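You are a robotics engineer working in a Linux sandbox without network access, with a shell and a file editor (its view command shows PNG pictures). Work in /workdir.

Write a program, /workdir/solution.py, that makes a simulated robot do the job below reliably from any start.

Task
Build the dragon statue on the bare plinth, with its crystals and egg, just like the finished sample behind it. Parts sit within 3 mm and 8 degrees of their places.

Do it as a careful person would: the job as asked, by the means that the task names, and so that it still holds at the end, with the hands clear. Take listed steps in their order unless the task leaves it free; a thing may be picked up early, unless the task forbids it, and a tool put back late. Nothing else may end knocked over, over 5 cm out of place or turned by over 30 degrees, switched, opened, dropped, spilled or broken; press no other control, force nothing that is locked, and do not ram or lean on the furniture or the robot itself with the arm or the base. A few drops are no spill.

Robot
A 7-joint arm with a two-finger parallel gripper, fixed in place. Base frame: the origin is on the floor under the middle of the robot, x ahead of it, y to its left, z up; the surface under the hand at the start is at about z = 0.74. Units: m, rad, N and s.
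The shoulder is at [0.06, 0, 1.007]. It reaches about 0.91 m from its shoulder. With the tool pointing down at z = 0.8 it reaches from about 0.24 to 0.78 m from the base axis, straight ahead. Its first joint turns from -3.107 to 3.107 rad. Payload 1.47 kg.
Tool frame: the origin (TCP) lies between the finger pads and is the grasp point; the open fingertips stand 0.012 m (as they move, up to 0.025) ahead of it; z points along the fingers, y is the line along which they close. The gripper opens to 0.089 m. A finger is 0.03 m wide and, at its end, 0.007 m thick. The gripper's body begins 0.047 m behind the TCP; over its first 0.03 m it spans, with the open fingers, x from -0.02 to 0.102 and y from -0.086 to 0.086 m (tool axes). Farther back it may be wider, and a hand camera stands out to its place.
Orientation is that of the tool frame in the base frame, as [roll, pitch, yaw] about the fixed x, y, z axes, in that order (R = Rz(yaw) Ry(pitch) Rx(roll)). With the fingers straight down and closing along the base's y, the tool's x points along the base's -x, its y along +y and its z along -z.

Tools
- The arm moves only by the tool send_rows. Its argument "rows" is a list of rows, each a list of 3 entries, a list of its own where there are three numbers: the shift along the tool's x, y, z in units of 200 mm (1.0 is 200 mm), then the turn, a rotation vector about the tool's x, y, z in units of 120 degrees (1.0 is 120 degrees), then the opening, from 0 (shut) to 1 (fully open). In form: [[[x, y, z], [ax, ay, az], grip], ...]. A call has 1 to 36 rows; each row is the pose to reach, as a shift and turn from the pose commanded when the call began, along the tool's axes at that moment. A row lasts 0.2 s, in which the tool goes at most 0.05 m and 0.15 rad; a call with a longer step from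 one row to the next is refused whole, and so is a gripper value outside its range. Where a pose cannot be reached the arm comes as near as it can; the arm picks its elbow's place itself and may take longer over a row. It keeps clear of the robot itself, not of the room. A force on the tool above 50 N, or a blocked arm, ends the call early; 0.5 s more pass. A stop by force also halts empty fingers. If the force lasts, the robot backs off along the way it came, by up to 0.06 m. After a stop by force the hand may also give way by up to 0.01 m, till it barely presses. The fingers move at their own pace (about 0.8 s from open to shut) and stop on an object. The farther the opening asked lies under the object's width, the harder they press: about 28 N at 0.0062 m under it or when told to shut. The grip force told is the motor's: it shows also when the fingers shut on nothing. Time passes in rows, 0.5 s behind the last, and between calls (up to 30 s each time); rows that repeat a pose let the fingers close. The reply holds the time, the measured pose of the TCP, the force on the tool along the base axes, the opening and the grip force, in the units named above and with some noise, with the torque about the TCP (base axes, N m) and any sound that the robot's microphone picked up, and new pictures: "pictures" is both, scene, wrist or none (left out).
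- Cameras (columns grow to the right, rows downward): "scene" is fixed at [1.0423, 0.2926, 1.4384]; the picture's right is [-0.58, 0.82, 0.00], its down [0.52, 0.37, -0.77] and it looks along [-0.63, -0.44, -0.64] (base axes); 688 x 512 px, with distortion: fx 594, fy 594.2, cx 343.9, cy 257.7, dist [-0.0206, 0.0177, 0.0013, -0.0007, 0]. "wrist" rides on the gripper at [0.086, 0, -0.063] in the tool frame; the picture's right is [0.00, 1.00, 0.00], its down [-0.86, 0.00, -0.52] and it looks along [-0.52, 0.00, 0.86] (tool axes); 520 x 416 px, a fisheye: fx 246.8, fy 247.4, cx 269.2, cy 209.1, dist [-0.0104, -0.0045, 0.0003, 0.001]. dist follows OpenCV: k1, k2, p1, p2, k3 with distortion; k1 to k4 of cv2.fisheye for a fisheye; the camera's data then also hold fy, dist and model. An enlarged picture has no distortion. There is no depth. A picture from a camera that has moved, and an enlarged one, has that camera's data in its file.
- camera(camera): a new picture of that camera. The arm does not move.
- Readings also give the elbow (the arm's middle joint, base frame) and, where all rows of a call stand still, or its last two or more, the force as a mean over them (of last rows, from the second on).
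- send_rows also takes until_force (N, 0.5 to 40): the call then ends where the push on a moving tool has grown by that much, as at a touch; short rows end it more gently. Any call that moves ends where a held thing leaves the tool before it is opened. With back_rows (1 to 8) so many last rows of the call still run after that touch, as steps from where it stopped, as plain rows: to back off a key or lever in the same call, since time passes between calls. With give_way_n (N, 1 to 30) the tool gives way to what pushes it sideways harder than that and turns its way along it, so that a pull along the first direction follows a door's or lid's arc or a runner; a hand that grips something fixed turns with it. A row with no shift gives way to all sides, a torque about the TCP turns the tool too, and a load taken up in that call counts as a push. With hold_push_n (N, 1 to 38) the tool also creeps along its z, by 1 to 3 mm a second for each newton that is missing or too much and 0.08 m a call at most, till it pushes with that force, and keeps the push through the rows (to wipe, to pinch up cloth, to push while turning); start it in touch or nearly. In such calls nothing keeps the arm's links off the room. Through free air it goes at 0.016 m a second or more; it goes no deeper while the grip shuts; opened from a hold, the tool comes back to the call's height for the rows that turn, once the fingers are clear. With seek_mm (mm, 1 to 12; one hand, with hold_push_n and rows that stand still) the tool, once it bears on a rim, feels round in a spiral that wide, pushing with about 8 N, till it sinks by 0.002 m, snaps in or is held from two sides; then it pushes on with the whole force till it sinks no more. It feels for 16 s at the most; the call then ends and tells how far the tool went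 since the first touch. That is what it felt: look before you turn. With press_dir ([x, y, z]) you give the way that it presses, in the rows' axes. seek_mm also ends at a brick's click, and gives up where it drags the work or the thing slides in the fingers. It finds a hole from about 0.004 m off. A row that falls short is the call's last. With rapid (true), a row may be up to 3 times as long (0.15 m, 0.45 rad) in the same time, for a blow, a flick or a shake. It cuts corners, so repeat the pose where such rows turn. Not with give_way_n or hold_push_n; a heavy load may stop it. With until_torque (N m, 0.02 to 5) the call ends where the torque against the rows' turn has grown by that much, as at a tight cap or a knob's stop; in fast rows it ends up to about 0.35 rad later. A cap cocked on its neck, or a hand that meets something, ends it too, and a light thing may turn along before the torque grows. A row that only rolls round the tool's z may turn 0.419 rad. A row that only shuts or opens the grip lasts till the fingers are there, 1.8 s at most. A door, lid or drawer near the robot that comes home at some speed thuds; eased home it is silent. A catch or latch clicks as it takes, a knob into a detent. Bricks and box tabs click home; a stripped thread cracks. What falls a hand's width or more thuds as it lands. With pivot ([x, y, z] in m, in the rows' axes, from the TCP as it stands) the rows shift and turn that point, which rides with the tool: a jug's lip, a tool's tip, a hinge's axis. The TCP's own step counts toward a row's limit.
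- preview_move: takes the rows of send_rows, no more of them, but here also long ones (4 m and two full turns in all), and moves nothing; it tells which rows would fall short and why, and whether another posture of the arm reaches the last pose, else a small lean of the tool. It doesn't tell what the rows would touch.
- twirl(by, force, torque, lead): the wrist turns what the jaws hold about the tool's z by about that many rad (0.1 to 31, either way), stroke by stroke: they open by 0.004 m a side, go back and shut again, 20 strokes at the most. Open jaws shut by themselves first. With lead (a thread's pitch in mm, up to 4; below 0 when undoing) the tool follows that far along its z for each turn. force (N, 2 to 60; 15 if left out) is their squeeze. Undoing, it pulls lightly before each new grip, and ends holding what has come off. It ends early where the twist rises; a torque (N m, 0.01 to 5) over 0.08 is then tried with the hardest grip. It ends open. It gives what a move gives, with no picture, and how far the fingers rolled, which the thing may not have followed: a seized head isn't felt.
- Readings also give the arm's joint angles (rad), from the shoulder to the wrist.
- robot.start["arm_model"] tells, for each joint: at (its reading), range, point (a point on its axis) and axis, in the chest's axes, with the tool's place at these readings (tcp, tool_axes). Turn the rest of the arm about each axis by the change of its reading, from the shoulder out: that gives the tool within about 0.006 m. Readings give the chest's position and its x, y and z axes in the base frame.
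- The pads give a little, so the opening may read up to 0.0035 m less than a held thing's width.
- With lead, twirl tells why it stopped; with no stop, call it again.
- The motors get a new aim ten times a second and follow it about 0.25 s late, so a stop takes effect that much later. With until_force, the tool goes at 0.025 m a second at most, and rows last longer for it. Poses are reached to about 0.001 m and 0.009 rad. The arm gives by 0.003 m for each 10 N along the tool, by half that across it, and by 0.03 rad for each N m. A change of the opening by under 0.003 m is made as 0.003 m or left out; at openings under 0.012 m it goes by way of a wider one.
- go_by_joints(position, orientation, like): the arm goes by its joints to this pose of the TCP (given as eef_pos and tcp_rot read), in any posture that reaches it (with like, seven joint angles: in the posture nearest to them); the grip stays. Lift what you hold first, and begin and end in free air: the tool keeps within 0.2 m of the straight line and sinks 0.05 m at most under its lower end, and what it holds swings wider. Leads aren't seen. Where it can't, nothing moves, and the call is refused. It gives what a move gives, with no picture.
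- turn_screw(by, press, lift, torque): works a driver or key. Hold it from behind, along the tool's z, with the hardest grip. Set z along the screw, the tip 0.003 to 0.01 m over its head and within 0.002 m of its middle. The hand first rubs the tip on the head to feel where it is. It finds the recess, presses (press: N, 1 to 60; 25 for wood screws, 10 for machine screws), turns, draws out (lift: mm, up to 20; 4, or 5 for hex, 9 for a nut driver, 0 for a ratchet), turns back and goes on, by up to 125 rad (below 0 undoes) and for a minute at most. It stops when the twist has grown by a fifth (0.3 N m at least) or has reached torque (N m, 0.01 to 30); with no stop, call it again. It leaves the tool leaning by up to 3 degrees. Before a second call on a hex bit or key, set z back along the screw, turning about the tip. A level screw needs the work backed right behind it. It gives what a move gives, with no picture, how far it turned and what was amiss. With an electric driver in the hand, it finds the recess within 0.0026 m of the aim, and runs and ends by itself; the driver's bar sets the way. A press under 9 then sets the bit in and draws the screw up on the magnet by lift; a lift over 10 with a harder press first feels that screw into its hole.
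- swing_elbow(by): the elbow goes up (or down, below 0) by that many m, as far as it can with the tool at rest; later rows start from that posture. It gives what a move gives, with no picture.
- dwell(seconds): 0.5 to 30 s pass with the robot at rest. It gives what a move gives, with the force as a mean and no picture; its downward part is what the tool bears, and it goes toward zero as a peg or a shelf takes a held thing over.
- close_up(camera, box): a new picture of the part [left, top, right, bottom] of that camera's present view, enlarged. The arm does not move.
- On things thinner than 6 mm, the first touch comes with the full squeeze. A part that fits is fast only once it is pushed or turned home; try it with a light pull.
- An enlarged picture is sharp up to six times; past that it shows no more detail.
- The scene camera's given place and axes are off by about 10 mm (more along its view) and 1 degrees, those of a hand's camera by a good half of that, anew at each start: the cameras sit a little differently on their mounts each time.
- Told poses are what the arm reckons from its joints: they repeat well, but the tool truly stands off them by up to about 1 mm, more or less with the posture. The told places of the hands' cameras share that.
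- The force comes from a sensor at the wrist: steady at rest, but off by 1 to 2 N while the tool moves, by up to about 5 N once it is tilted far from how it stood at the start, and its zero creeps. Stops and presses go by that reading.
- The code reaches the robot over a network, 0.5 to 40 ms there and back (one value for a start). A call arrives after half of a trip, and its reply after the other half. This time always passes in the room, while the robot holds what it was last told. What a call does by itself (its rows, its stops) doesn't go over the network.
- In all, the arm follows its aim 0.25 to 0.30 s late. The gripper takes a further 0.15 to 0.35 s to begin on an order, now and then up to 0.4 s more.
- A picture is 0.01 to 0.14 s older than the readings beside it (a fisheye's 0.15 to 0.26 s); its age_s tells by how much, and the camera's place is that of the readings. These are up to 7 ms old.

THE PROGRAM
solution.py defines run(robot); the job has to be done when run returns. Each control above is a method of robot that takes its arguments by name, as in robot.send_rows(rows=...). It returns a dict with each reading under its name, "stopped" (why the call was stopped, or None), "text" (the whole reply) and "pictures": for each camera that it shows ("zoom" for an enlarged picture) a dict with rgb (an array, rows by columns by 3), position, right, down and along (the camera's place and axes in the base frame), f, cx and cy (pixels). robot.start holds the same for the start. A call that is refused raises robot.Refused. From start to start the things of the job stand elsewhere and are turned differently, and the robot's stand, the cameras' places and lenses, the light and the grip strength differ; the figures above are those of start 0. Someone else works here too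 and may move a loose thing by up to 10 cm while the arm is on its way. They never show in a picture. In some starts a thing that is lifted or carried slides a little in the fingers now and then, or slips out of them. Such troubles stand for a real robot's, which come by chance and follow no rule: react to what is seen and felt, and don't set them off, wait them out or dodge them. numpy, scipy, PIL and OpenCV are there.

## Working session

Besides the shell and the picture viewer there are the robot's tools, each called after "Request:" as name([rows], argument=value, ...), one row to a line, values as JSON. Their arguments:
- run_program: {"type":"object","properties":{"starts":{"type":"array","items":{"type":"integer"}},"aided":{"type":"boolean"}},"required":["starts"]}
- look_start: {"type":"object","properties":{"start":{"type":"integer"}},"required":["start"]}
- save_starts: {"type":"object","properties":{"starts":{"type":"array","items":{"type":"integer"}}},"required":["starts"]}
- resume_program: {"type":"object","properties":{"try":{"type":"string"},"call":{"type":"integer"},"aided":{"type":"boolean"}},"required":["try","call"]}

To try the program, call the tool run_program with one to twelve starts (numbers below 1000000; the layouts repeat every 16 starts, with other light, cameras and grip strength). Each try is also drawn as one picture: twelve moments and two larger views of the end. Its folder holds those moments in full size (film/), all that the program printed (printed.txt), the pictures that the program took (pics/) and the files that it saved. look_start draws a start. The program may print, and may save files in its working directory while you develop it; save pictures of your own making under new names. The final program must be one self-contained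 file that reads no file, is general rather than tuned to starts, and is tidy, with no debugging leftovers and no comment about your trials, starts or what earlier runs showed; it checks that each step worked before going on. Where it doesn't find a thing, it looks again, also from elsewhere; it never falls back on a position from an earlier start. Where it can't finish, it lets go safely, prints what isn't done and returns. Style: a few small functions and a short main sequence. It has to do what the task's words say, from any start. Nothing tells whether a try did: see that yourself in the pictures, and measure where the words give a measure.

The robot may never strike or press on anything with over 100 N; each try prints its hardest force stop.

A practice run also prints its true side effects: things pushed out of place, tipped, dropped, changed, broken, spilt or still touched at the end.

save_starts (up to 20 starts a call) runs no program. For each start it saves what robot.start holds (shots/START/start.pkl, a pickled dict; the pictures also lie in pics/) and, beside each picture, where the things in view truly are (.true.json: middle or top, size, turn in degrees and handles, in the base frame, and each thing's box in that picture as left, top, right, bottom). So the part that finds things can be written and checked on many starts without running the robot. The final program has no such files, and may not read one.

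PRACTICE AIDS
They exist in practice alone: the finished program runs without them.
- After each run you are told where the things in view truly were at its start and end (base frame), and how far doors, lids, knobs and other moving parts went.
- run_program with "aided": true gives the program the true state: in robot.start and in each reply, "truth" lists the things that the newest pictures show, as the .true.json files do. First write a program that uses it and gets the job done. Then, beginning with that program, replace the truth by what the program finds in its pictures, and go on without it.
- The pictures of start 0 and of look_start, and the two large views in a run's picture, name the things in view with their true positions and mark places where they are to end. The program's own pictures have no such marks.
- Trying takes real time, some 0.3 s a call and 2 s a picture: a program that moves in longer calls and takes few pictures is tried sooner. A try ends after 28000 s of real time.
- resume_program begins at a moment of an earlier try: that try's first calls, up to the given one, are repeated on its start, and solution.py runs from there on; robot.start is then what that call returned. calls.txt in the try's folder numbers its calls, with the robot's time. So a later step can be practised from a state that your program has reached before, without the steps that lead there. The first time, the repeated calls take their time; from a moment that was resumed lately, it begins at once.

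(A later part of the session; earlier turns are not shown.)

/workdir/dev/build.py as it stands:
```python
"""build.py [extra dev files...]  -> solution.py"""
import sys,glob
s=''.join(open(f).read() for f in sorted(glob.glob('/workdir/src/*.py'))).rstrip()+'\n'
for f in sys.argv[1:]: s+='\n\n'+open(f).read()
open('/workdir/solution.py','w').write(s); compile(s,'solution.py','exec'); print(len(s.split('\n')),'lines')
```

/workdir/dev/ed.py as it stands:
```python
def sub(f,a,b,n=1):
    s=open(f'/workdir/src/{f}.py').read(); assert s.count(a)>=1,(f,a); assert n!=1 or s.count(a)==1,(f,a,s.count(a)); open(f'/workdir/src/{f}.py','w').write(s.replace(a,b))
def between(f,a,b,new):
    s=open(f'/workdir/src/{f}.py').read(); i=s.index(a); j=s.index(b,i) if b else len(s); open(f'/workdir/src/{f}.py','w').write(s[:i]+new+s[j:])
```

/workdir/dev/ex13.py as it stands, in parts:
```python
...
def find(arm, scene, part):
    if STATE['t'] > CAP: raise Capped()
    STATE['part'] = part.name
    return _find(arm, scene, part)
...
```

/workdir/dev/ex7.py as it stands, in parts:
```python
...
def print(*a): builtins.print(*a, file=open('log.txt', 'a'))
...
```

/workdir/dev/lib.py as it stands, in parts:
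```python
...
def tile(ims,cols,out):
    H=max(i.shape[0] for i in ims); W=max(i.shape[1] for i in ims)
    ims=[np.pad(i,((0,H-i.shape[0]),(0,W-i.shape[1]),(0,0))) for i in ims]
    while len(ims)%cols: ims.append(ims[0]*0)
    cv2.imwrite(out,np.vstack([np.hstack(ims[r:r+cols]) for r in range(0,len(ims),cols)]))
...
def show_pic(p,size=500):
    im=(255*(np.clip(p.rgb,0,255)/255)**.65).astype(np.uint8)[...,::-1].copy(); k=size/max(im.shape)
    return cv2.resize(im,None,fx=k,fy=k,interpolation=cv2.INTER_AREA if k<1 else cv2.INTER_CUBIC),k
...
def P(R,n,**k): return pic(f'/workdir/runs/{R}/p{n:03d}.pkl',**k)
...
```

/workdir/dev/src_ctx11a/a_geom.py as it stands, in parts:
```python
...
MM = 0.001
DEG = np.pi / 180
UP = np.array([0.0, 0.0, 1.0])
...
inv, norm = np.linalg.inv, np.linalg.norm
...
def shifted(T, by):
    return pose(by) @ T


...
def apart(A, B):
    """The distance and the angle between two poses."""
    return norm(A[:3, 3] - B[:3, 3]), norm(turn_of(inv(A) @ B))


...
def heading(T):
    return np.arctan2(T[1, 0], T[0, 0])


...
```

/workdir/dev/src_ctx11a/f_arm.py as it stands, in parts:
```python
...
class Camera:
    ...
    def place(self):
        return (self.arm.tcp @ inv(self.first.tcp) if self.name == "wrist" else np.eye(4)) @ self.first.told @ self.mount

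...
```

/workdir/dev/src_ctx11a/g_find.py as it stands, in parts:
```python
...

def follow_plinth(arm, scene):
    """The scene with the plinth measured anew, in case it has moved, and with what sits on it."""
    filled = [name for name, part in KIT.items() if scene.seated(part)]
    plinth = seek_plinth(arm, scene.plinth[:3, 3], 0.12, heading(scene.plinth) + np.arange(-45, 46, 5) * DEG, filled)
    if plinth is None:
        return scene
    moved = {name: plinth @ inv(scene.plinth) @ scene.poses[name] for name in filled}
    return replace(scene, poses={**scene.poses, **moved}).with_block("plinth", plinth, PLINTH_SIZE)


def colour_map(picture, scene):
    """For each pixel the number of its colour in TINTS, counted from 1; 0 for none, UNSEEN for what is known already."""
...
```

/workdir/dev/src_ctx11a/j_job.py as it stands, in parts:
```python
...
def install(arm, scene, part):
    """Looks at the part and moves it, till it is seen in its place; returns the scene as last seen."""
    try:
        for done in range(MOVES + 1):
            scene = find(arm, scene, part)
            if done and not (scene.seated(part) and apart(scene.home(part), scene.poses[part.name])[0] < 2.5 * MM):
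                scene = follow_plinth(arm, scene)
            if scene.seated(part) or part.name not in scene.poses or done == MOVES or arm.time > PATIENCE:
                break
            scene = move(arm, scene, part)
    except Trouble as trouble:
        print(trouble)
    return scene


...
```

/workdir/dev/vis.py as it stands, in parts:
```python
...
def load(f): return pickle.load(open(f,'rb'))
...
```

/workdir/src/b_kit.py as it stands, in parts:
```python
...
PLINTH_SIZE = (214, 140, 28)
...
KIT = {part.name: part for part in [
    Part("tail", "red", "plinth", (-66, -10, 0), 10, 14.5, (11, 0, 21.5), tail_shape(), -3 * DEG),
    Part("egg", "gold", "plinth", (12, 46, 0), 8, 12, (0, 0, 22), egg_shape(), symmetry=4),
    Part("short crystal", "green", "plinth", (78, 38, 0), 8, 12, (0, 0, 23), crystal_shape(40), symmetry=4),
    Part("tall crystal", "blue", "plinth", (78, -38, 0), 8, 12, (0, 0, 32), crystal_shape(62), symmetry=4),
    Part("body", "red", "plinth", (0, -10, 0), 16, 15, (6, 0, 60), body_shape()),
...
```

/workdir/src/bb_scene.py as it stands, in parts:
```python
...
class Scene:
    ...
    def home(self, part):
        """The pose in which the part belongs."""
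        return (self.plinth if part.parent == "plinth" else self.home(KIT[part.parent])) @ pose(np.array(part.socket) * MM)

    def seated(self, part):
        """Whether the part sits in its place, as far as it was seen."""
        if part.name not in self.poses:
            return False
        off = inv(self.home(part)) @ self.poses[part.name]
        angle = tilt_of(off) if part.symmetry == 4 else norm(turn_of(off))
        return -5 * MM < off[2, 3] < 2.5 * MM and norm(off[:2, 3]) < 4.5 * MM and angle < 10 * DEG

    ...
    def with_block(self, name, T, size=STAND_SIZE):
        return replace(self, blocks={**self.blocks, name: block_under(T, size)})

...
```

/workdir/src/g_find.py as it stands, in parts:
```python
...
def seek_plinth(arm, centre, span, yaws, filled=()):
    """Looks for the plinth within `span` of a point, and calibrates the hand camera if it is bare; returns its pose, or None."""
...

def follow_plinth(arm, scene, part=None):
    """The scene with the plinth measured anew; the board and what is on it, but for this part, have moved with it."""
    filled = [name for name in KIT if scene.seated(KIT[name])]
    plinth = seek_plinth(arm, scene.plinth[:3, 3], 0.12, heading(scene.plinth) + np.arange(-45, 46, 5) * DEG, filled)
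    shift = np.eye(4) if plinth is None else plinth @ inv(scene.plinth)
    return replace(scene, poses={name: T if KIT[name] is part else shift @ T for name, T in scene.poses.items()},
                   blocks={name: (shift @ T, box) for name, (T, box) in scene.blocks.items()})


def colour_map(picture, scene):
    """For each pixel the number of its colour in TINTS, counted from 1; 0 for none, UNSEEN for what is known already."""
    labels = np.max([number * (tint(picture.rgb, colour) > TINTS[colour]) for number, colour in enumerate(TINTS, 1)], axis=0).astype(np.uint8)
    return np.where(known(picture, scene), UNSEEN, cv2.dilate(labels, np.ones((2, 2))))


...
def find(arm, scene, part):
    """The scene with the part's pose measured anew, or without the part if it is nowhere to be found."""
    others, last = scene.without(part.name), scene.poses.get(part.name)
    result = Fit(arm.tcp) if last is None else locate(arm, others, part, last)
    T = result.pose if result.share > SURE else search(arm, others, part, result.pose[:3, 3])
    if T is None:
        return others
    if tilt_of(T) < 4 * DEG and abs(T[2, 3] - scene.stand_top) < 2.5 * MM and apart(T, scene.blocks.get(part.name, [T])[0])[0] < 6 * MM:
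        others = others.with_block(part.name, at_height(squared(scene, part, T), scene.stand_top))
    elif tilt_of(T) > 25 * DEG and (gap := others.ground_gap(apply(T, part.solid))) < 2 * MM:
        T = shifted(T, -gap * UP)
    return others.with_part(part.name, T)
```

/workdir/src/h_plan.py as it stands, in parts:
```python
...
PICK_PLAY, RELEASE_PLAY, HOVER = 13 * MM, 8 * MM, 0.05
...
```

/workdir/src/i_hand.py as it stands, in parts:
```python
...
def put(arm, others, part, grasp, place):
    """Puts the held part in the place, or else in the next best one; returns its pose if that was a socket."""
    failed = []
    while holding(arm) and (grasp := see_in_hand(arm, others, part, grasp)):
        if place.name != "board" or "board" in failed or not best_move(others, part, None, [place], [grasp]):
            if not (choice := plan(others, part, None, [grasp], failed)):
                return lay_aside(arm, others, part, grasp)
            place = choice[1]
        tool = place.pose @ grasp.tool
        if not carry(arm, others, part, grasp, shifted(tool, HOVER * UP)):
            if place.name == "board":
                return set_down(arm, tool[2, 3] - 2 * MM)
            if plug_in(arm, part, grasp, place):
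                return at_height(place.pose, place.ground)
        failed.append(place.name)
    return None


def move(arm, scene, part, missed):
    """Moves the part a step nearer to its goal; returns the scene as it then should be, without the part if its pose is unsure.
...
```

```bash
cd /workdir && tail -25 runs/029_start120/log.txt | cut -c1-200; grep -v -E "sink|calibrate|match_plinth" runs/029_start127/log.txt | cut -c1-200 | head -50
```

```text
 599.0 INJECT drop body [ 643.3 -235.7  924.8] opening 0.0 call 367
 654.0 identify body 0.87 [ 615.5 -231.6  799.6] yaw 119 tilt 26.1 | err [-0.9  0.3 -0.9] true yaw -61.0 tilt 26 age 0 p98 k7 (16.2s)
 675.8 match_plinth 0.32 [ 639.2 -189.5  783.6] 90.0 (0.0s)
 698.3 calibrate [ 639.1 -189.5  783.6] 90.02 mount [  2.    9.3 -10.9] [ 0.1  0.5 -1. ] share 0.83 (1.1s)
 698.3 Traceback (most recent call last):
  File "solution.py", line 1768, in run
    try: _run(Spy(robot))
         ~~~~^^^^^^^^^^^^
  File "solution.py", line 1653, in run
    amiss = build(arm)
  File "solution.py", line 1644, in build
    scene = install_all(arm, scene, [KIT[name] for name in amiss])
  File "solution.py", line 1623, in install_all
    scene = install(arm, scene, part)
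  File "solution.py", line 1760, in install
    log('====', part.name, 'call', STATE.get('calls')); r = _install(arm, scene, part)
                                                            ~~~~~~~~^^^^^^^^^^^^^^^^^^
  File "solution.py", line 1608, in install
    scene = follow_plinth(arm, scene, part)
  File "solution.py", line 1693, in g
    t = time.process_time(); r = f(*a, **k); s = show(r, *a, **k)
                                                 ~~~~^^^^^^^^^^^^
TypeError: <lambda>() takes 3 positional arguments but 4 were given

 698.3 END
  90.2 survey tail:1.8 egg:2.0 short crystal:1.2 tall crystal:1.9 body:2.7 neck:2.0 right wing:0.9 left wing:1.3 head:2.4 clutter 5648 (19.1s)
 144.1 ==== tail call 88
 157.8 locate tail 0.86 [ 450.2 -358.6  773.4] yaw 91 tilt 0.9 | err [-0.5  0.9 -0.2] true yaw -90.0 tilt 0 age 0 p32 (0.7s)
 157.8 plan goal cost 0.0 rise 0 lean 0 roll 1.2 width 20.0 risk 0.0 ()  | pick lean 0 roll 0.9 of 58 (0.0s)
 170.4 pick True opening 20.0 of 20.0 call 105 (0.0s)
 190.3 fit_in_hand 0.89 255 tip [0.6 0.3 0.1] turn [-0.7  0.1 -0.1] open 20.0 [ 562.9 -185.3  861.4] yaw -176 tilt 28.0 | err [ 0.9 -0.1  0. ] true yaw 4.0 tilt 28 age 0 k1 (0.2s)
 190.3 plan goal cost 0.0 rise 0 lean 0 roll 1.2 width 20.0 risk 0.0 []  (0.0s)
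 216.2 plug_in True (0.1s)
 238.2 locate tail 0.90 [ 549.9 -254.2  783.1] yaw 91 tilt 0.8 | err [-0.8  1.4 -0.4] true yaw -90.0 tilt 0 age 0 p40 (0.4s)
 238.2   seated True [ 0.2 -0.6 -0.2] [-0.4  0.6  1. ] call 149
 238.2 ==== egg call 149
 252.4 locate egg 0.91 [429.7 106.2 773.5] yaw 90 tilt 1.4 | err [-0.5  1.2  0.1] true yaw -90.0 tilt 0 age 0 p43 (0.5s)
 252.4 plan goal cost 0.0 rise 0 lean 0 roll -1.9 width 24.9 risk 0.0 ()  | pick lean 0 roll -1.3 of 116 (0.1s)
 269.2 pick True opening 25.6 of 24.9 call 166 (0.1s)
 290.1 fit_in_hand 0.84 52 tip [-1.3 -0.  -0.5] turn [-0.   0.7 -0. ] open 25.6 [ 591.7 -185.   832.5] yaw -25 tilt 28.7 | err [0.3 0.6 0.7] true yaw 155.0 tilt 29 age 0 k2 (0.1s)
 290.1 plan goal cost 0.0 rise 0 lean 0 roll -1.9 width 25.6 risk 0.0 []  (0.0s)
 312.5 plug_in True (0.0s)
 331.5 locate egg 0.89 [ 493.5 -176.4  783.7] yaw 89 tilt 0.2 | err [-0.5  1.5  0.3] true yaw -90.0 tilt 0 age 0 p51 (0.4s)
 331.5   seated True [-0.5  0.4  0.3] [ 0.  -0.2 -0.4] call 206
 331.5 ==== short crystal call 206
 346.6 locate short crystal 0.94 [529.7 101.8 774.3] yaw 91 tilt 0.2 | err [-0.3  1.8  0.2] true yaw -90.0 tilt 0 age 0 p54 (0.4s)
 346.6 plan goal cost 0.0 rise 0 lean 0 roll -0.2 width 19.2 risk 0.0 ()  | pick lean 0 roll 0.2 of 116 (0.1s)
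 360.2 pick True opening 18.4 of 19.2 call 223 (0.0s)
 383.2 fit_in_hand 0.85 55 tip [ 0.1  0.5 -1. ] turn [-0.7 -0.3  0.2] open 18.4 [ 593.1 -186.   839.4] yaw 129 tilt 27.9 | err [ 0.8  0.6 -0.3] true yaw -51.0 tilt 28 age 0 k3 (0.1s)
 383.2 plan goal cost 0.0 rise 0 lean 0 roll -0.2 width 18.4 risk 0.0 []  (0.0s)
 415.6 plug_in True (0.1s)
 436.0 locate short crystal 0.93 [ 501.2 -110.5  784.2] yaw 92 tilt 0.9 | err [-0.6  1.6  0.1] true yaw -87.0 tilt 0 age 0 p62 (0.4s)
 436.0   seated True [-0.5  1.2  0.8] [0.7 0.6 2. ] call 277
 436.0 ==== tall crystal call 277
 456.0 locate tall crystal 0.94 [ 430.2 -478.2  774. ] yaw 89 tilt 0.1 | err [0.2 1.8 0. ] true yaw -90.0 tilt 0 age 0 p65 (0.4s)
 456.0 plan goal cost 0.0 rise 0 lean 0 roll -0.2 width 19.1 risk 0.0 ()  | pick lean 0 roll -0.9 of 116 (0.1s)
 468.5 pick True opening 18.4 of 19.1 call 295 (0.0s)
 490.9 fit_in_hand 0.78 103 tip [ 0.6  0.4 -2.4] turn [-0.4  0.3 -0. ] open 18.0 [ 596.8 -185.3  840.3] yaw 50 tilt 28.1 | err [ 0.3  0.9 -0.7] true yaw -130.0 tilt 28 age 0 k4 (0.1s)
 490.9 plan goal cost 0.0 rise 0 lean 0 roll -0.2 width 18.0 risk 0.0 []  (0.0s)
 511.1 plug_in True (0.0s)
 533.8 locate tall crystal 0.95 [ 577.7 -110.   784.2] yaw 90 tilt 0.2 | err [-0.3  2.1  0.2] true yaw -91.0 tilt 0 age 0 p73 (0.4s)
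 533.8   seated True [0.7 0.8 0.8] [0.  0.2 0.4] call 336
 533.8 ==== body call 336
 548.5 locate body 0.87 [434.5  11.7 773.6] yaw 89 tilt 0.2 | err [-0.6  1.9 -0. ] true yaw -90.0 tilt 0 age 0 p76 (1.8s)
 548.5 plan goal cost 0.0 rise 0 lean 0 roll 1.2 width 49.1 risk 0.0 ()  | pick lean 0 roll 1.6 of 58 (0.1s)
 562.1 pick True opening 48.4 of 49.1 call 354 (0.0s)
 584.1 fit_in_hand 0.88 518 tip [ 1.9 -0.3  0.4] turn [ 0.4 -0.1  0.2] open 48.4 [ 655.6 -183.2  848.6] yaw 158 tilt 28.1 | err [ 0.5  0.5 -0.3] true yaw -21.0 tilt 28 age 0 k5 (0.4s)
 584.1 plan goal cost 0.0 rise 0 lean 0 roll 1.2 width 48.4 risk 0.0 []  (0.0s)
 592.8 INJECT drop body [ 550.7 -181.3  897.5] opening 41.9 call 372
 596.2       STOP send_rows stopped in row 9: the held thing left the tool; the commanded pose is now the measured one
 597.2 see_in_hand GONE (0.2s)
 647.2 identify body 0.89 [ 585.7 -188.2  796.1] yaw 65 tilt 28.2 | err [-0.3  0.9 -0.9] true yaw -115.0 tilt 28 age 0 p94 k6 (16.3s)
 698.1 Traceback (most recent call last):
  File "solution.py", line 1768, in run
    try: _run(Spy(robot))
```

```bash
cd /workdir && cat > /tmp/t.py <<'EOF'
exec(open('/workdir/dev/plib.py').read())
last=None
for f in sorted(glob.glob('runs/029_start127/p*.pkl')):
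    d=load(f); t=next((t for t in d['truth'] or [] if 'plinth' in t['name']),None)
    if t and (t['centre'],t['yaw'])!=last: last=(t['centre'],t['yaw']); print(f[-8:],last)
EOF
python3 /tmp/t.py; sed -n 368,380p runs/029_start127/calls.txt | cut -c1-260; ls runs/029_start127/film
```

```text
p001.pkl ([0.54, -0.19, 0.77], -90.0)
p083.pkl ([0.572, -0.186, 0.77], -102.0)
368 584.1 s dwell
369 584.1 s close_up
370 589.0 s send_rows
371 590.5 s send_rows
372 592.8 s send_rows
373 593.8 s dwell
374 593.9 s camera
375 596.2 s send_rows
376 597.2 s dwell
377 598.3 s send_rows
378 599.7 s send_rows
379 600.8 s send_rows
380 604.2 s send_rows
00_0s.png
01_30s.png
02_55s.png
03_111s.png
04_142s.png
05_173s.png
06_225s.png
07_272s.png
08_346s.png
09_471s.png
10_564s.png
11_698s.png
```

```bash
cd /workdir && cat > /tmp/t.py <<'EOF'
exec(open('/workdir/dev/plib.py').read())
for n in range(76,86):
    d=load(f'runs/029_start127/p{n:03d}.pkl'); print(n,np.round(d['tcp'][:3,3],3),[(t['name'][-6:],t['centre'],t['yaw']) for t in d['truth'] or [] if 'plinth' in t['name'] or 'body' in t['name']])
tile([show_pic(P('029_start127',n),380)[0] for n in (77,80,81,83,90,93)],3,'v/a.png')
EOF
python3 /tmp/t.py; grep -c . runs/029_start127/printed.txt; cat runs/029_start127/printed.txt | head
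```

```text
76 [ 0.4  -0.05  0.89] [('n body', [0.435, 0.012, 0.803], -90.0), ('plinth', [0.54, -0.19, 0.77], -90.0)]
77 [0.43 0.02 0.86] [('n body', [0.435, 0.012, 0.829], -90.0), ('plinth', [0.54, -0.19, 0.77], -90.0)]
78 [ 0.62 -0.19  0.9 ] [('n body', [0.631, -0.187, 0.869], -168.0), ('plinth', [0.54, -0.19, 0.77], -90.0)]
79 [ 0.62 -0.19  0.9 ] [('n body', [0.634, -0.19, 0.87], -115.0), ('plinth', [0.54, -0.19, 0.77], -90.0)]
80 [ 0.62 -0.19  0.9 ] [('n body', [0.637, -0.191, 0.872], -68.0), ('plinth', [0.54, -0.19, 0.77], -90.0)]
81 [ 0.62 -0.19  0.9 ] [('n body', [0.64, -0.187, 0.874], -21.0), ('plinth', [0.54, -0.19, 0.77], -90.0)]
82 [ 0.55 -0.18  0.9 ] [('n body', [0.55, -0.2, 0.825], -91.0), ('plinth', [0.54, -0.19, 0.77], -90.0)]
83 [ 0.56 -0.21  0.99] [('n body', [0.599, -0.194, 0.823], -115.0), ('plinth', [0.572, -0.186, 0.77], -102.0)]
84 [ 0.59 -0.23  0.99] [('n body', [0.599, -0.194, 0.823], -115.0), ('plinth', [0.572, -0.186, 0.77], -102.0)]
85 [ 0.63 -0.19  0.99] [('n body', [0.599, -0.194, 0.823], -115.0), ('plinth', [0.572, -0.186, 0.77], -102.0)]
0
```

View /workdir/v/a.png

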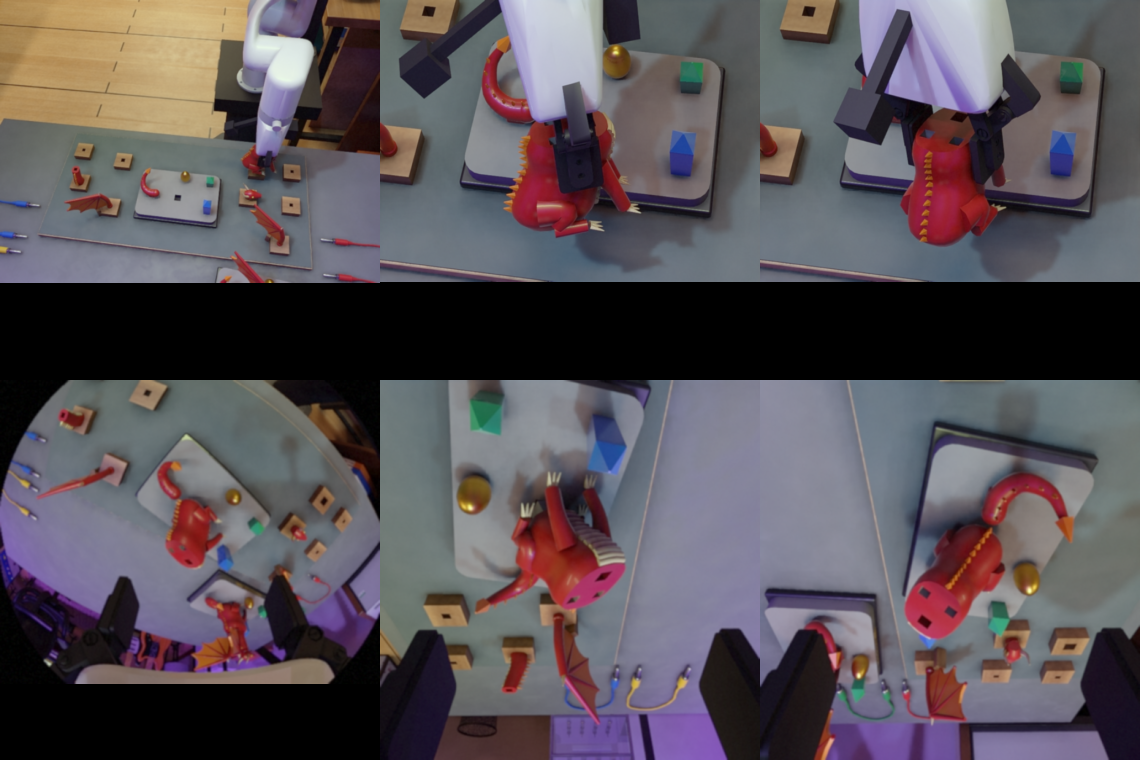

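```bash
cd /workdir && cat > /tmp/e8.py <<'EOF'
exec(open('/workdir/dev/ed.py').read())
between('g_find','def follow_plinth','def colour_map','''def follow_plinth(arm, scene):
    """The scene with the plinth measured anew, in case it has moved, and with what sits on it."""
    filled = [name for name, part in KIT.items() if scene.seated(part)]
    plinth = seek_plinth(arm, scene.plinth[:3, 3], 0.12, heading(scene.plinth) + np.arange(-45, 46, 5) * DEG, filled)
    if plinth is None:
        return scene
    moved = {name: plinth @ inv(scene.plinth) @ scene.poses[name] for name in filled}
    return replace(scene, poses={**scene.poses, **moved}).with_block("plinth", plinth, PLINTH_SIZE)


''')
sub('j_job','follow_plinth(arm, scene, part)','follow_plinth(arm, scene)')
sub('g_find','[T])[0])[0] < 6 * MM:','[T])[0])[0] < 0.02:')
sub('i_hand','''        failed.append(place.name)
''','''        failed.append(place.name)
        arm.move(shifted(arm.aim, HOVER * UP), step=0.015)
''')
EOF
python3 /tmp/e8.py; sed -n '/^def install(/,/^def install_all/p' src/j_job.py; python3 dev/build.py dev/hooks.py dev/ex13.py dev/ex18.py; python3 -c "import solution"
```

```text
def install(arm, scene, part):
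    """Looks at the part and moves it, till it is seen in its place; returns the scene as last seen."""
    missed = []
    try:
        for done in range(MOVES + 1):
            expected, scene = scene.poses.get(part.name), find(arm, scene, part)
            if expected is None or apart(expected, scene.poses.get(part.name, arm.tcp))[0] > (2.5 if done else 6) * MM:
                scene = follow_plinth(arm, scene)
            if scene.seated(part) or part.name not in scene.poses or done == MOVES or arm.time > PATIENCE:
                break
            scene = move(arm, scene, part, missed)
    except Trouble as trouble:
        print(trouble)
    return scene


def install_all(arm, scene, parts):
1807 lines
```

```bash
cd /workdir && cat > /tmp/e9.py <<'EOF'
exec(open('/workdir/dev/ed.py').read())
sub('j_job','''            expected, scene = scene.poses.get(part.name), find(arm, scene, part)
            if expected is None or apart(expected, scene.poses.get(part.name, arm.tcp))[0] > (2.5 if done else 6) * MM:
''','''            scene = find(arm, scene, part)
            if done and not (scene.seated(part) and apart(scene.home(part), scene.poses[part.name])[0] < 2.5 * MM):
''')
EOF
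python3 /tmp/e9.py; python3 dev/build.py dev/hooks.py dev/ex13.py dev/ex18.py; python3 -c "import solution"; diff <(cat dev/src_ctx11a/*.py) <(cat src/*.py) | grep '^>' | wc -l
```

```text
1807 lines
88
```

Request:
run_program(starts=[120,121,122,123,124,125,126,127,128,129], aided=true)

```text
start 120: the program ran to its end; ended at 2737 s after 1742 calls; force stops 0; side effects: none; picture: runs/030_start120/film.png
truly, at the start (base frame, m): dragon body middle [0.535, 0.012, 0.803], turned -90.0 degrees; dragon tail middle [0.533, -0.369, 0.793], turned -90.0 degrees; tall crystal middle [0.53, -0.48, 0.799], turned -90.0 degrees; short crystal middle [0.63, 0.1, 0.788], turned -90.0 degrees; dragon egg middle [0.53, 0.105, 0.785], turned -90.0 degrees; right dragon wing middle [0.711, -0.396, 0.817], turned -90.0 degrees; left dragon wing middle [0.713, 0.034, 0.817], turned -90.0 degrees; dragon neck middle [0.628, -0.46, 0.792], turned 0.0 degrees; dragon head middle [0.62, -0.005, 0.79], turned -90.0 degrees; reel deck rewind button middle [0.44, 0.475, 0.894], slid to -0.0 (shut 0.0, open 0.002); reel deck wind button middle [0.482, 0.475, 0.894], slid to -0.0 (shut 0.0, open 0.002); reel deck play button middle [0.524, 0.475, 0.894], slid to -0.0 (shut 0.0, open 0.002); reel deck speed knob middle [0.195, 0.475, 0.9], turned to 0.0 degrees (shut 0.0, open 60.0); reel deck stop button middle [0.566, 0.475, 0.894], slid to -0.0 (shut 0.0, open 0.002); reel deck zero button middle [0.608, 0.475, 0.894], slid to -0.0 (shut 0.0, open 0.002); reel deck power switch middle [0.135, 0.475, 0.903], turned to -0.0 degrees (shut 0.0, open 44.0)
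truly, at the end (base frame, m): dragon body middle [0.648, -0.188, 0.813], turned -89.0 degrees; dragon tail middle [0.631, -0.265, 0.803], turned -90.0 degrees; tall crystal middle [0.676, -0.112, 0.809], turned -90.0 degrees; short crystal middle [0.6, -0.112, 0.798], turned -90.0 degrees; dragon egg middle [0.592, -0.178, 0.795], turned -90.0 degrees; right dragon wing middle [0.685, -0.233, 0.899], turned -89.0 degrees; left dragon wing middle [0.612, -0.234, 0.899], turned -89.0 degrees; dragon neck middle [0.648, -0.167, 0.876], turned -89.0 degrees; dragon head middle [0.648, -0.156, 0.924], turned -94.0 degrees; bare dragon plinth middle [0.638, -0.19, 0.77], turned -90.0 degrees; figurine board middle [0.618, -0.19, 0.764], turned -90.0 degrees
truly, parts that move: reel deck rewind button slides from 0 (shut) to 2 (open) mm: -0 at the start, -0 to -0 on the way, -0 at the end; reel deck wind button slides from 0 (shut) to 2 (open) mm: -0 at the start, -0 to -0 on the way, -0 at the end; reel deck play button slides from 0 (shut) to 2 (open) mm: -0 at the start, -0 to -0 on the way, -0 at the end; reel deck speed knob turns from 0 (shut) to 60 (open) degrees: 0 at the start, 0 to 0 on the way, 0 at the end; reel deck stop button slides from 0 (shut) to 2 (open) mm: -0 at the start, -0 to -0 on the way, -0 at the end; reel deck zero button slides from 0 (shut) to 2 (open) mm: -0 at the start, -0 to -0 on the way, -0 at the end; reel deck power switch turns from 0 (shut) to 44 (open) degrees: -0 at the start, -0 to -0 on the way, -0 at the end
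The statue is built.

start 121: the program ran to its end; ended at 2096 s after 1272 calls; force stops 0; side effects: none; picture: runs/030_start121/film.png
truly, at the start (base frame, m): dragon body middle [0.585, 0.012, 0.803], turned -90.0 degrees; dragon tail middle [0.583, -0.369, 0.793], turned -90.0 degrees; tall crystal middle [0.58, -0.48, 0.799], turned -90.0 degrees; short crystal middle [0.68, 0.1, 0.788], turned -90.0 degrees; dragon egg middle [0.58, 0.105, 0.785], turned -90.0 degrees; right dragon wing middle [0.761, -0.396, 0.817], turned -90.0 degrees; left dragon wing middle [0.763, 0.034, 0.817], turned -90.0 degrees; dragon neck middle [0.678, -0.46, 0.792], turned 0.0 degrees; dragon head middle [0.67, -0.005, 0.79], turned -90.0 degrees; bare dragon plinth middle [0.69, -0.19, 0.77], turned -90.0 degrees; figurine board middle [0.67, -0.19, 0.764], turned -90.0 degrees
truly, at the end (base frame, m): dragon body middle [0.698, -0.189, 0.813], turned -90.0 degrees; dragon tail middle [0.681, -0.265, 0.803], turned -90.0 degrees; tall crystal middle [0.726, -0.113, 0.809], turned -90.0 degrees; short crystal middle [0.65, -0.112, 0.798], turned -90.0 degrees; dragon egg middle [0.642, -0.179, 0.795], turned -90.0 degrees; right dragon wing middle [0.735, -0.235, 0.899], turned -90.0 degrees; left dragon wing middle [0.662, -0.235, 0.899], turned -90.0 degrees; dragon neck middle [0.699, -0.168, 0.876], turned -90.0 degrees; dragon head middle [0.699, -0.157, 0.924], turned -90.0 degrees; bare dragon plinth middle [0.688, -0.191, 0.77], turned -90.0 degrees; figurine board middle [0.668, -0.19, 0.764], turned -90.0 degrees
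truly, parts that move: reel deck zero button slides from 0 (shut) to 2 (open) mm: -0 at the start, -0 to -0 on the way, -0 at the end; reel deck stop button slides from 0 (shut) to 2 (open) mm: -0 at the start, -0 to -0 on the way, -0 at the end; reel deck play button slides from 0 (shut) to 2 (open) mm: -0 at the start, -0 to -0 on the way, -0 at the end; reel deck wind button slides from 0 (shut) to 2 (open) mm: -0 at the start, -0 to -0 on the way, -0 at the end; reel deck rewind button slides from 0 (shut) to 2 (open) mm: -0 at the start, -0 to -0 on the way, -0 at the end
The statue is built.

start 122: the program ran to its end; ended at 2455 s after 1538 calls; force stops 0; side effects: none; picture: runs/030_start122/film.png
truly, at the start (base frame, m): dragon body middle [0.535, 0.062, 0.803], turned -90.0 degrees; dragon tail middle [0.533, -0.319, 0.793], turned -90.0 degrees; tall crystal middle [0.53, -0.43, 0.799], turned -90.0 degrees; short crystal middle [0.63, 0.15, 0.788], turned -90.0 degrees; dragon egg middle [0.53, 0.155, 0.785], turned -90.0 degrees; right dragon wing middle [0.711, -0.346, 0.817], turned -90.0 degrees; left dragon wing middle [0.714, 0.084, 0.817], turned -90.0 degrees; dragon neck middle [0.628, -0.41, 0.792], turned 0.0 degrees; dragon head middle [0.62, 0.045, 0.79], turned -90.0 degrees; bare dragon plinth middle [0.64, -0.14, 0.77], turned -90.0 degrees; figurine board middle [0.62, -0.14, 0.764], turned -90.0 degrees
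truly, at the end (base frame, m): dragon body middle [0.65, -0.138, 0.813], turned -90.0 degrees; dragon tail middle [0.633, -0.217, 0.803], turned -90.0 degrees; tall crystal middle [0.678, -0.063, 0.809], turned -90.0 degrees; short crystal middle [0.602, -0.062, 0.798], turned -90.0 degrees; dragon egg middle [0.594, -0.129, 0.795], turned -90.0 degrees; right dragon wing middle [0.686, -0.185, 0.899], turned -90.0 degrees; left dragon wing middle [0.614, -0.184, 0.899], turned -90.0 degrees; dragon neck middle [0.65, -0.118, 0.876], turned -89.0 degrees; dragon head middle [0.65, -0.106, 0.924], turned -88.0 degrees; bare dragon plinth middle [0.64, -0.141, 0.77], turned -90.0 degrees; figurine board middle [0.62, -0.14, 0.764], turned -90.0 degrees
truly, parts that move: reel deck zero button slides from 0 (shut) to 2 (open) mm: -0 at the start, -0 to -0 on the way, -0 at the end; reel deck stop button slides from 0 (shut) to 2 (open) mm: -0 at the start, -0 to -0 on the way, -0 at the end; reel deck play button slides from 0 (shut) to 2 (open) mm: -0 at the start, -0 to -0 on the way, -0 at the end; reel deck rewind button slides from 0 (shut) to 2 (open) mm: -0 at the start, -0 to -0 on the way, -0 at the end; reel deck wind button slides from 0 (shut) to 2 (open) mm: -0 at the start, -0 to -0 on the way, -0 at the end
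The statue is built.

start 123: the program ran to its end; ended at 3288 s after 2118 calls; force stops 0; side effects: none; picture: runs/030_start123/film.png
truly, at the start (base frame, m): dragon body middle [0.485, 0.012, 0.803], turned -90.0 degrees; dragon tail middle [0.483, -0.369, 0.793], turned -90.0 degrees; tall crystal middle [0.48, -0.48, 0.799], turned -90.0 degrees; short crystal middle [0.58, 0.1, 0.788], turned -90.0 degrees; dragon egg middle [0.48, 0.105, 0.785], turned -90.0 degrees; right dragon wing middle [0.661, -0.396, 0.817], turned -90.0 degrees; left dragon wing middle [0.663, 0.034, 0.817], turned -90.0 degrees; dragon neck middle [0.578, -0.46, 0.792], turned 0.0 degrees; dragon head middle [0.57, -0.005, 0.79], turned -90.0 degrees
truly, at the end (base frame, m): dragon body middle [0.6, -0.188, 0.813], turned -91.0 degrees; dragon tail middle [0.584, -0.266, 0.803], turned -89.0 degrees; tall crystal middle [0.628, -0.113, 0.809], turned -91.0 degrees; short crystal middle [0.553, -0.112, 0.798], turned -91.0 degrees; dragon egg middle [0.545, -0.178, 0.795], turned -90.0 degrees; right dragon wing middle [0.636, -0.235, 0.899], turned -91.0 degrees; left dragon wing middle [0.563, -0.233, 0.899], turned -91.0 degrees; dragon neck middle [0.601, -0.168, 0.876], turned -91.0 degrees; dragon head middle [0.602, -0.156, 0.924], turned -92.0 degrees; bare dragon plinth middle [0.59, -0.19, 0.77], turned -90.0 degrees; figurine board middle [0.57, -0.19, 0.764], turned -90.0 degrees
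truly, parts that move: reel deck wind button slides from 0 (shut) to 2 (open) mm: -0 at the start, -0 to -0 on the way, -0 at the end; reel deck rewind button slides from 0 (shut) to 2 (open) mm: -0 at the start, -0 to -0 on the way, -0 at the end; reel deck play button slides from 0 (shut) to 2 (open) mm: -0 at the start, -0 to -0 on the way, -0 at the end; reel deck stop button slides from 0 (shut) to 2 (open) mm: -0 at the start, -0 to -0 on the way, -0 at the end; reel deck zero button slides from 0 (shut) to 2 (open) mm: -0 at the start, -0 to -0 on the way, -0 at the end; reel deck speed knob turns from 0 (shut) to 60 (open) degrees: 0 at the start, 0 to 0 on the way, 0 at the end
The statue is built.

start 124: the program ran to its end; ended at 2356 s after 1346 calls; force stops 0; side effects: none; picture: runs/030_start124/film.png
truly, at the start (base frame, m): dragon body middle [0.585, 0.012, 0.803], turned -90.0 degrees; dragon tail middle [0.583, -0.369, 0.793], turned -90.0 degrees; tall crystal middle [0.58, -0.48, 0.799], turned -90.0 degrees; short crystal middle [0.68, 0.1, 0.788], turned -90.0 degrees; dragon egg middle [0.58, 0.105, 0.785], turned -90.0 degrees; right dragon wing middle [0.761, -0.396, 0.817], turned -90.0 degrees; left dragon wing middle [0.763, 0.034, 0.817], turned -90.0 degrees; dragon neck middle [0.678, -0.46, 0.792], turned 0.0 degrees; dragon head middle [0.67, -0.005, 0.79], turned -90.0 degrees; reel deck rewind button middle [0.49, 0.475, 0.894], slid to -0.0 (shut 0.0, open 0.002); red patch plug middle [0.752, 0.214, 0.747], turned 180.0 degrees; reel deck wind button middle [0.532, 0.475, 0.894], slid to -0.0 (shut 0.0, open 0.002); bare dragon plinth middle [0.69, -0.19, 0.77], turned -90.0 degrees; figurine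 board middle [0.67, -0.19, 0.764], turned -90.0 degrees; reel deck play button middle [0.574, 0.475, 0.894], slid to -0.0 (shut 0.0, open 0.002); reel deck stop button middle [0.616, 0.475, 0.894], slid to -0.0 (shut 0.0, open 0.002)
truly, at the end (base frame, m): dragon body middle [0.699, -0.188, 0.813], turned -90.0 degrees; dragon tail middle [0.683, -0.265, 0.803], turned -90.0 degrees; tall crystal middle [0.727, -0.112, 0.809], turned -90.0 degrees; short crystal middle [0.651, -0.112, 0.798], turned -90.0 degrees; dragon egg middle [0.643, -0.178, 0.795], turned -90.0 degrees; right dragon wing middle [0.735, -0.234, 0.899], turned -90.0 degrees; left dragon wing middle [0.663, -0.234, 0.899], turned -90.0 degrees; dragon neck middle [0.682, -0.117, 0.797], turned 76.0 degrees; dragon head middle [0.669, -0.005, 0.79], turned -90.0 degrees; bare dragon plinth middle [0.689, -0.19, 0.77], turned -90.0 degrees; figurine board middle [0.669, -0.19, 0.764], turned -90.0 degrees
truly, parts that move: reel deck rewind button slides from 0 (shut) to 2 (open) mm: -0 at the start, -0 to -0 on the way, -0 at the end; reel deck wind button slides from 0 (shut) to 2 (open) mm: -0 at the start, -0 to -0 on the way, -0 at the end; reel deck play button slides from 0 (shut) to 2 (open) mm: -0 at the start, -0 to -0 on the way, -0 at the end; reel deck stop button slides from 0 (shut) to 2 (open) mm: -0 at the start, -0 to -0 on the way, -0 at the end; reel deck zero button slides from 0 (shut) to 2 (open) mm: -0 at the start, -0 to -0 on the way, -0 at the end
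there is no way to take the neck
there is no way to take the neck
there is no way to take the neck
there is no way to take the neck
there is no way to take the neck
there is no way to take the neck
Not in place: neck, head

start 125: the program ran to its end; ended at 2466 s after 1394 calls; force stops 0; side effects: none; picture: runs/030_start125/film.png
truly, at the start (base frame, m): dragon body middle [0.535, 0.012, 0.803], turned -90.0 degrees; dragon tail middle [0.533, -0.369, 0.793], turned -90.0 degrees; tall crystal middle [0.53, -0.48, 0.799], turned -90.0 degrees; short crystal middle [0.63, 0.1, 0.788], turned -90.0 degrees; dragon egg middle [0.53, 0.105, 0.785], turned -90.0 degrees; right dragon wing middle [0.712, -0.396, 0.817], turned -90.0 degrees; left dragon wing middle [0.713, 0.034, 0.817], turned -90.0 degrees; dragon neck middle [0.628, -0.46, 0.792], turned 0.0 degrees; dragon head middle [0.62, -0.004, 0.79], turned -90.0 degrees
truly, at the end (base frame, m): dragon body middle [0.649, -0.188, 0.813], turned -90.0 degrees; dragon tail middle [0.634, -0.266, 0.803], turned -87.0 degrees; tall crystal middle [0.677, -0.112, 0.809], turned -90.0 degrees; short crystal middle [0.602, -0.112, 0.798], turned -90.0 degrees; dragon egg middle [0.593, -0.178, 0.795], turned -90.0 degrees; right dragon wing middle [0.686, -0.233, 0.899], turned -90.0 degrees; left dragon wing middle [0.603, -0.223, 0.809], turned -85.0 degrees; dragon neck middle [0.649, -0.167, 0.876], turned -90.0 degrees; dragon head middle [0.649, -0.156, 0.924], turned -90.0 degrees; bare dragon plinth middle [0.64, -0.19, 0.77], turned -90.0 degrees; figurine board middle [0.62, -0.19, 0.764], turned -90.0 degrees
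truly, parts that move: reel deck zero button slides from 0 (shut) to 2 (open) mm: -0 at the start, -0 to -0 on the way, -0 at the end; reel deck stop button slides from 0 (shut) to 2 (open) mm: -0 at the start, -0 to -0 on the way, -0 at the end; reel deck play button slides from 0 (shut) to 2 (open) mm: -0 at the start, -0 to -0 on the way, -0 at the end; reel deck wind button slides from 0 (shut) to 2 (open) mm: -0 at the start, -0 to -0 on the way, -0 at the end; reel deck rewind button slides from 0 (shut) to 2 (open) mm: -0 at the start, -0 to -0 on the way, -0 at the end
there is no way to take the neck
there is no way to take the left wing
there is no way to take the left wing
there is no way to take the left wing
there is no way to take the left wing
there is no way to take the left wing
there is no way to take the left wing
Not in place: left wing

start 126: the program ran to its end; ended at 2008 s after 1250 calls; force stops 0; side effects: none; picture: runs/030_start126/film.png
truly, at the start (base frame, m): dragon body middle [0.585, 0.062, 0.803], turned -90.0 degrees; dragon tail middle [0.583, -0.319, 0.793], turned -90.0 degrees; tall crystal middle [0.58, -0.43, 0.799], turned -90.0 degrees; short crystal middle [0.68, 0.15, 0.788], turned -90.0 degrees; dragon egg middle [0.58, 0.155, 0.785], turned -90.0 degrees; right dragon wing middle [0.761, -0.346, 0.817], turned -90.0 degrees; left dragon wing middle [0.764, 0.084, 0.817], turned -90.0 degrees; dragon neck middle [0.678, -0.41, 0.792], turned 0.0 degrees; dragon head middle [0.67, 0.045, 0.79], turned -90.0 degrees
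truly, at the end (base frame, m): dragon body middle [0.697, -0.137, 0.813], turned -91.0 degrees; dragon tail middle [0.68, -0.215, 0.803], turned -90.0 degrees; tall crystal middle [0.726, -0.062, 0.809], turned -91.0 degrees; short crystal middle [0.65, -0.061, 0.798], turned -91.0 degrees; dragon egg middle [0.641, -0.127, 0.795], turned -90.0 degrees; right dragon wing middle [0.733, -0.184, 0.899], turned -91.0 degrees; left dragon wing middle [0.66, -0.183, 0.899], turned -90.0 degrees; dragon neck middle [0.697, -0.117, 0.876], turned -91.0 degrees; dragon head middle [0.698, -0.105, 0.924], turned -93.0 degrees; bare dragon plinth middle [0.687, -0.14, 0.77], turned -90.0 degrees; figurine board middle [0.668, -0.139, 0.764], turned -90.0 degrees; sample dragon statue middle [0.949, -0.07, 0.841], turned -105.0 degrees
truly, parts that move: reel deck play button slides from 0 (shut) to 2 (open) mm: -0 at the start, -0 to -0 on the way, -0 at the end; reel deck stop button slides from 0 (shut) to 2 (open) mm: -0 at the start, -0 to -0 on the way, -0 at the end; reel deck zero button slides from 0 (shut) to 2 (open) mm: -0 at the start, -0 to -0 on the way, -0 at the end; reel deck wind button slides from 0 (shut) to 2 (open) mm: -0 at the start, -0 to -0 on the way, -0 at the end; reel deck rewind button slides from 0 (shut) to 2 (open) mm: -0 at the start, -0 to -0 on the way, -0 at the end
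The statue is built.

start 127: the program ran to its end; ended at 2995 s after 1950 calls; force stops 0; side effects: none; picture: runs/030_start127/film.png
truly, at the start (base frame, m): dragon body middle [0.435, 0.012, 0.803], turned -90.0 degrees; dragon tail middle [0.433, -0.369, 0.793], turned -90.0 degrees; tall crystal middle [0.43, -0.48, 0.799], turned -90.0 degrees; short crystal middle [0.53, 0.1, 0.788], turned -90.0 degrees; dragon egg middle [0.43, 0.105, 0.785], turned -90.0 degrees; right dragon wing middle [0.612, -0.396, 0.817], turned -90.0 degrees; left dragon wing middle [0.613, 0.034, 0.817], turned -90.0 degrees; dragon neck middle [0.528, -0.46, 0.792], turned 0.0 degrees; dragon head middle [0.52, -0.004, 0.79], turned -90.0 degrees; bare dragon plinth middle [0.54, -0.19, 0.77], turned -90.0 degrees; figurine board middle [0.52, -0.19, 0.764], turned -90.0 degrees
truly, at the end (base frame, m): dragon body middle [0.545, -0.186, 0.813], turned -94.0 degrees; dragon tail middle [0.522, -0.263, 0.803], turned -95.0 degrees; tall crystal middle [0.579, -0.113, 0.809], turned -94.0 degrees; short crystal middle [0.504, -0.107, 0.798], turned -95.0 degrees; dragon egg middle [0.49, -0.172, 0.795], turned -95.0 degrees; right dragon wing middle [0.578, -0.235, 0.899], turned -94.0 degrees; left dragon wing middle [0.506, -0.23, 0.899], turned -94.0 degrees; dragon neck middle [0.547, -0.165, 0.876], turned -93.0 degrees; dragon head middle [0.547, -0.154, 0.924], turned -90.0 degrees; bare dragon plinth middle [0.535, -0.187, 0.77], turned -95.0 degrees; figurine board middle [0.517, -0.189, 0.764], turned -90.0 degrees
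truly, parts that move: reel deck zero button slides from 0 (shut) to 2 (open) mm: -0 at the start, -0 to -0 on the way, -0 at the end; reel deck stop button slides from 0 (shut) to 2 (open) mm: -0 at the start, -0 to -0 on the way, -0 at the end; reel deck play button slides from 0 (shut) to 2 (open) mm: -0 at the start, -0 to -0 on the way, -0 at the end; reel deck wind button slides from 0 (shut) to 2 (open) mm: -0 at the start, -0 to -0 on the way, -0 at the end
The statue is built.

start 128: the program ran to its end; ended at 3427 s after 2208 calls; force stops 0; side effects: none; picture: runs/030_start128/film.png
truly, at the start (base frame, m): dragon body middle [0.535, 0.062, 0.803], turned -90.0 degrees; dragon tail middle [0.533, -0.319, 0.793], turned -90.0 degrees; tall crystal middle [0.53, -0.43, 0.799], turned -90.0 degrees; short crystal middle [0.63, 0.15, 0.788], turned -90.0 degrees; dragon egg middle [0.53, 0.155, 0.785], turned -90.0 degrees; right dragon wing middle [0.712, -0.346, 0.817], turned -90.0 degrees; left dragon wing middle [0.713, 0.084, 0.817], turned -90.0 degrees; dragon neck middle [0.628, -0.41, 0.792], turned 0.0 degrees; dragon head middle [0.62, 0.046, 0.79], turned -90.0 degrees; bare dragon plinth middle [0.64, -0.14, 0.77], turned -90.0 degrees; figurine board middle [0.62, -0.14, 0.764], turned -90.0 degrees
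truly, at the end (base frame, m): dragon body middle [0.651, -0.138, 0.813], turned -91.0 degrees; dragon tail middle [0.634, -0.216, 0.803], turned -90.0 degrees; tall crystal middle [0.679, -0.063, 0.809], turned -90.0 degrees; short crystal middle [0.603, -0.062, 0.798], turned -90.0 degrees; dragon egg middle [0.595, -0.128, 0.795], turned -90.0 degrees; right dragon wing middle [0.687, -0.185, 0.899], turned -91.0 degrees; left dragon wing middle [0.614, -0.183, 0.899], turned -91.0 degrees; dragon neck middle [0.652, -0.117, 0.876], turned -90.0 degrees; dragon head middle [0.652, -0.106, 0.924], turned -91.0 degrees; bare dragon plinth middle [0.641, -0.14, 0.77], turned -90.0 degrees; figurine board middle [0.62, -0.14, 0.764], turned -90.0 degrees
truly, parts that move: reel deck zero button slides from 0 (shut) to 2 (open) mm: -0 at the start, -0 to -0 on the way, -0 at the end; reel deck stop button slides from 0 (shut) to 2 (open) mm: -0 at the start, -0 to -0 on the way, -0 at the end; reel deck play button slides from 0 (shut) to 2 (open) mm: -0 at the start, -0 to -0 on the way, -0 at the end; reel deck wind button slides from 0 (shut) to 2 (open) mm: -0 at the start, -0 to -0 on the way, -0 at the end; reel deck rewind button slides from 0 (shut) to 2 (open) mm: -0 at the start, -0 to -0 on the way, -0 at the end
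The statue is built.

start 129: the program ran to its end; ended at 2281 s after 1411 calls; force stops 0; side effects: none; picture: runs/030_start129/film.png
truly, at the start (base frame, m): dragon body middle [0.485, 0.012, 0.803], turned -90.0 degrees; dragon tail middle [0.483, -0.369, 0.793], turned -90.0 degrees; tall crystal middle [0.48, -0.48, 0.799], turned -90.0 degrees; short crystal middle [0.58, 0.1, 0.788], turned -90.0 degrees; dragon egg middle [0.48, 0.105, 0.785], turned -90.0 degrees; right dragon wing middle [0.662, -0.396, 0.817], turned -90.0 degrees; left dragon wing middle [0.663, 0.034, 0.817], turned -90.0 degrees; dragon neck middle [0.578, -0.46, 0.792], turned 0.0 degrees; dragon head middle [0.57, -0.004, 0.79], turned -90.0 degrees; bare dragon plinth middle [0.59, -0.19, 0.77], turned -90.0 degrees; figurine board middle [0.57, -0.19, 0.764], turned -90.0 degrees
truly, at the end (base frame, m): dragon body middle [0.6, -0.188, 0.813], turned -90.0 degrees; dragon tail middle [0.584, -0.266, 0.803], turned -90.0 degrees; tall crystal middle [0.628, -0.113, 0.809], turned -90.0 degrees; short crystal middle [0.553, -0.112, 0.798], turned -90.0 degrees; dragon egg middle [0.545, -0.178, 0.795], turned -90.0 degrees; right dragon wing middle [0.637, -0.235, 0.899], turned -90.0 degrees; left dragon wing middle [0.565, -0.234, 0.899], turned -90.0 degrees; dragon neck middle [0.601, -0.168, 0.876], turned -90.0 degrees; dragon head middle [0.601, -0.156, 0.924], turned -90.0 degrees; bare dragon plinth middle [0.59, -0.19, 0.77], turned -90.0 degrees; figurine board middle [0.57, -0.19, 0.764], turned -90.0 degrees
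truly, parts that move: reel deck zero button slides from 0 (shut) to 2 (open) mm: -0 at the start, -0 to -0 on the way, -0 at the end; reel deck stop button slides from 0 (shut) to 2 (open) mm: -0 at the start, -0 to -0 on the way, -0 at the end; reel deck play button slides from 0 (shut) to 2 (open) mm: -0 at the start, -0 to -0 on the way, -0 at the end; reel deck wind button slides from 0 (shut) to 2 (open) mm: -0 at the start, -0 to -0 on the way, -0 at the end; reel deck rewind button slides from 0 (shut) to 2 (open) mm: -0 at the start, -0 to -0 on the way, -0 at the end
The statue is built.
```

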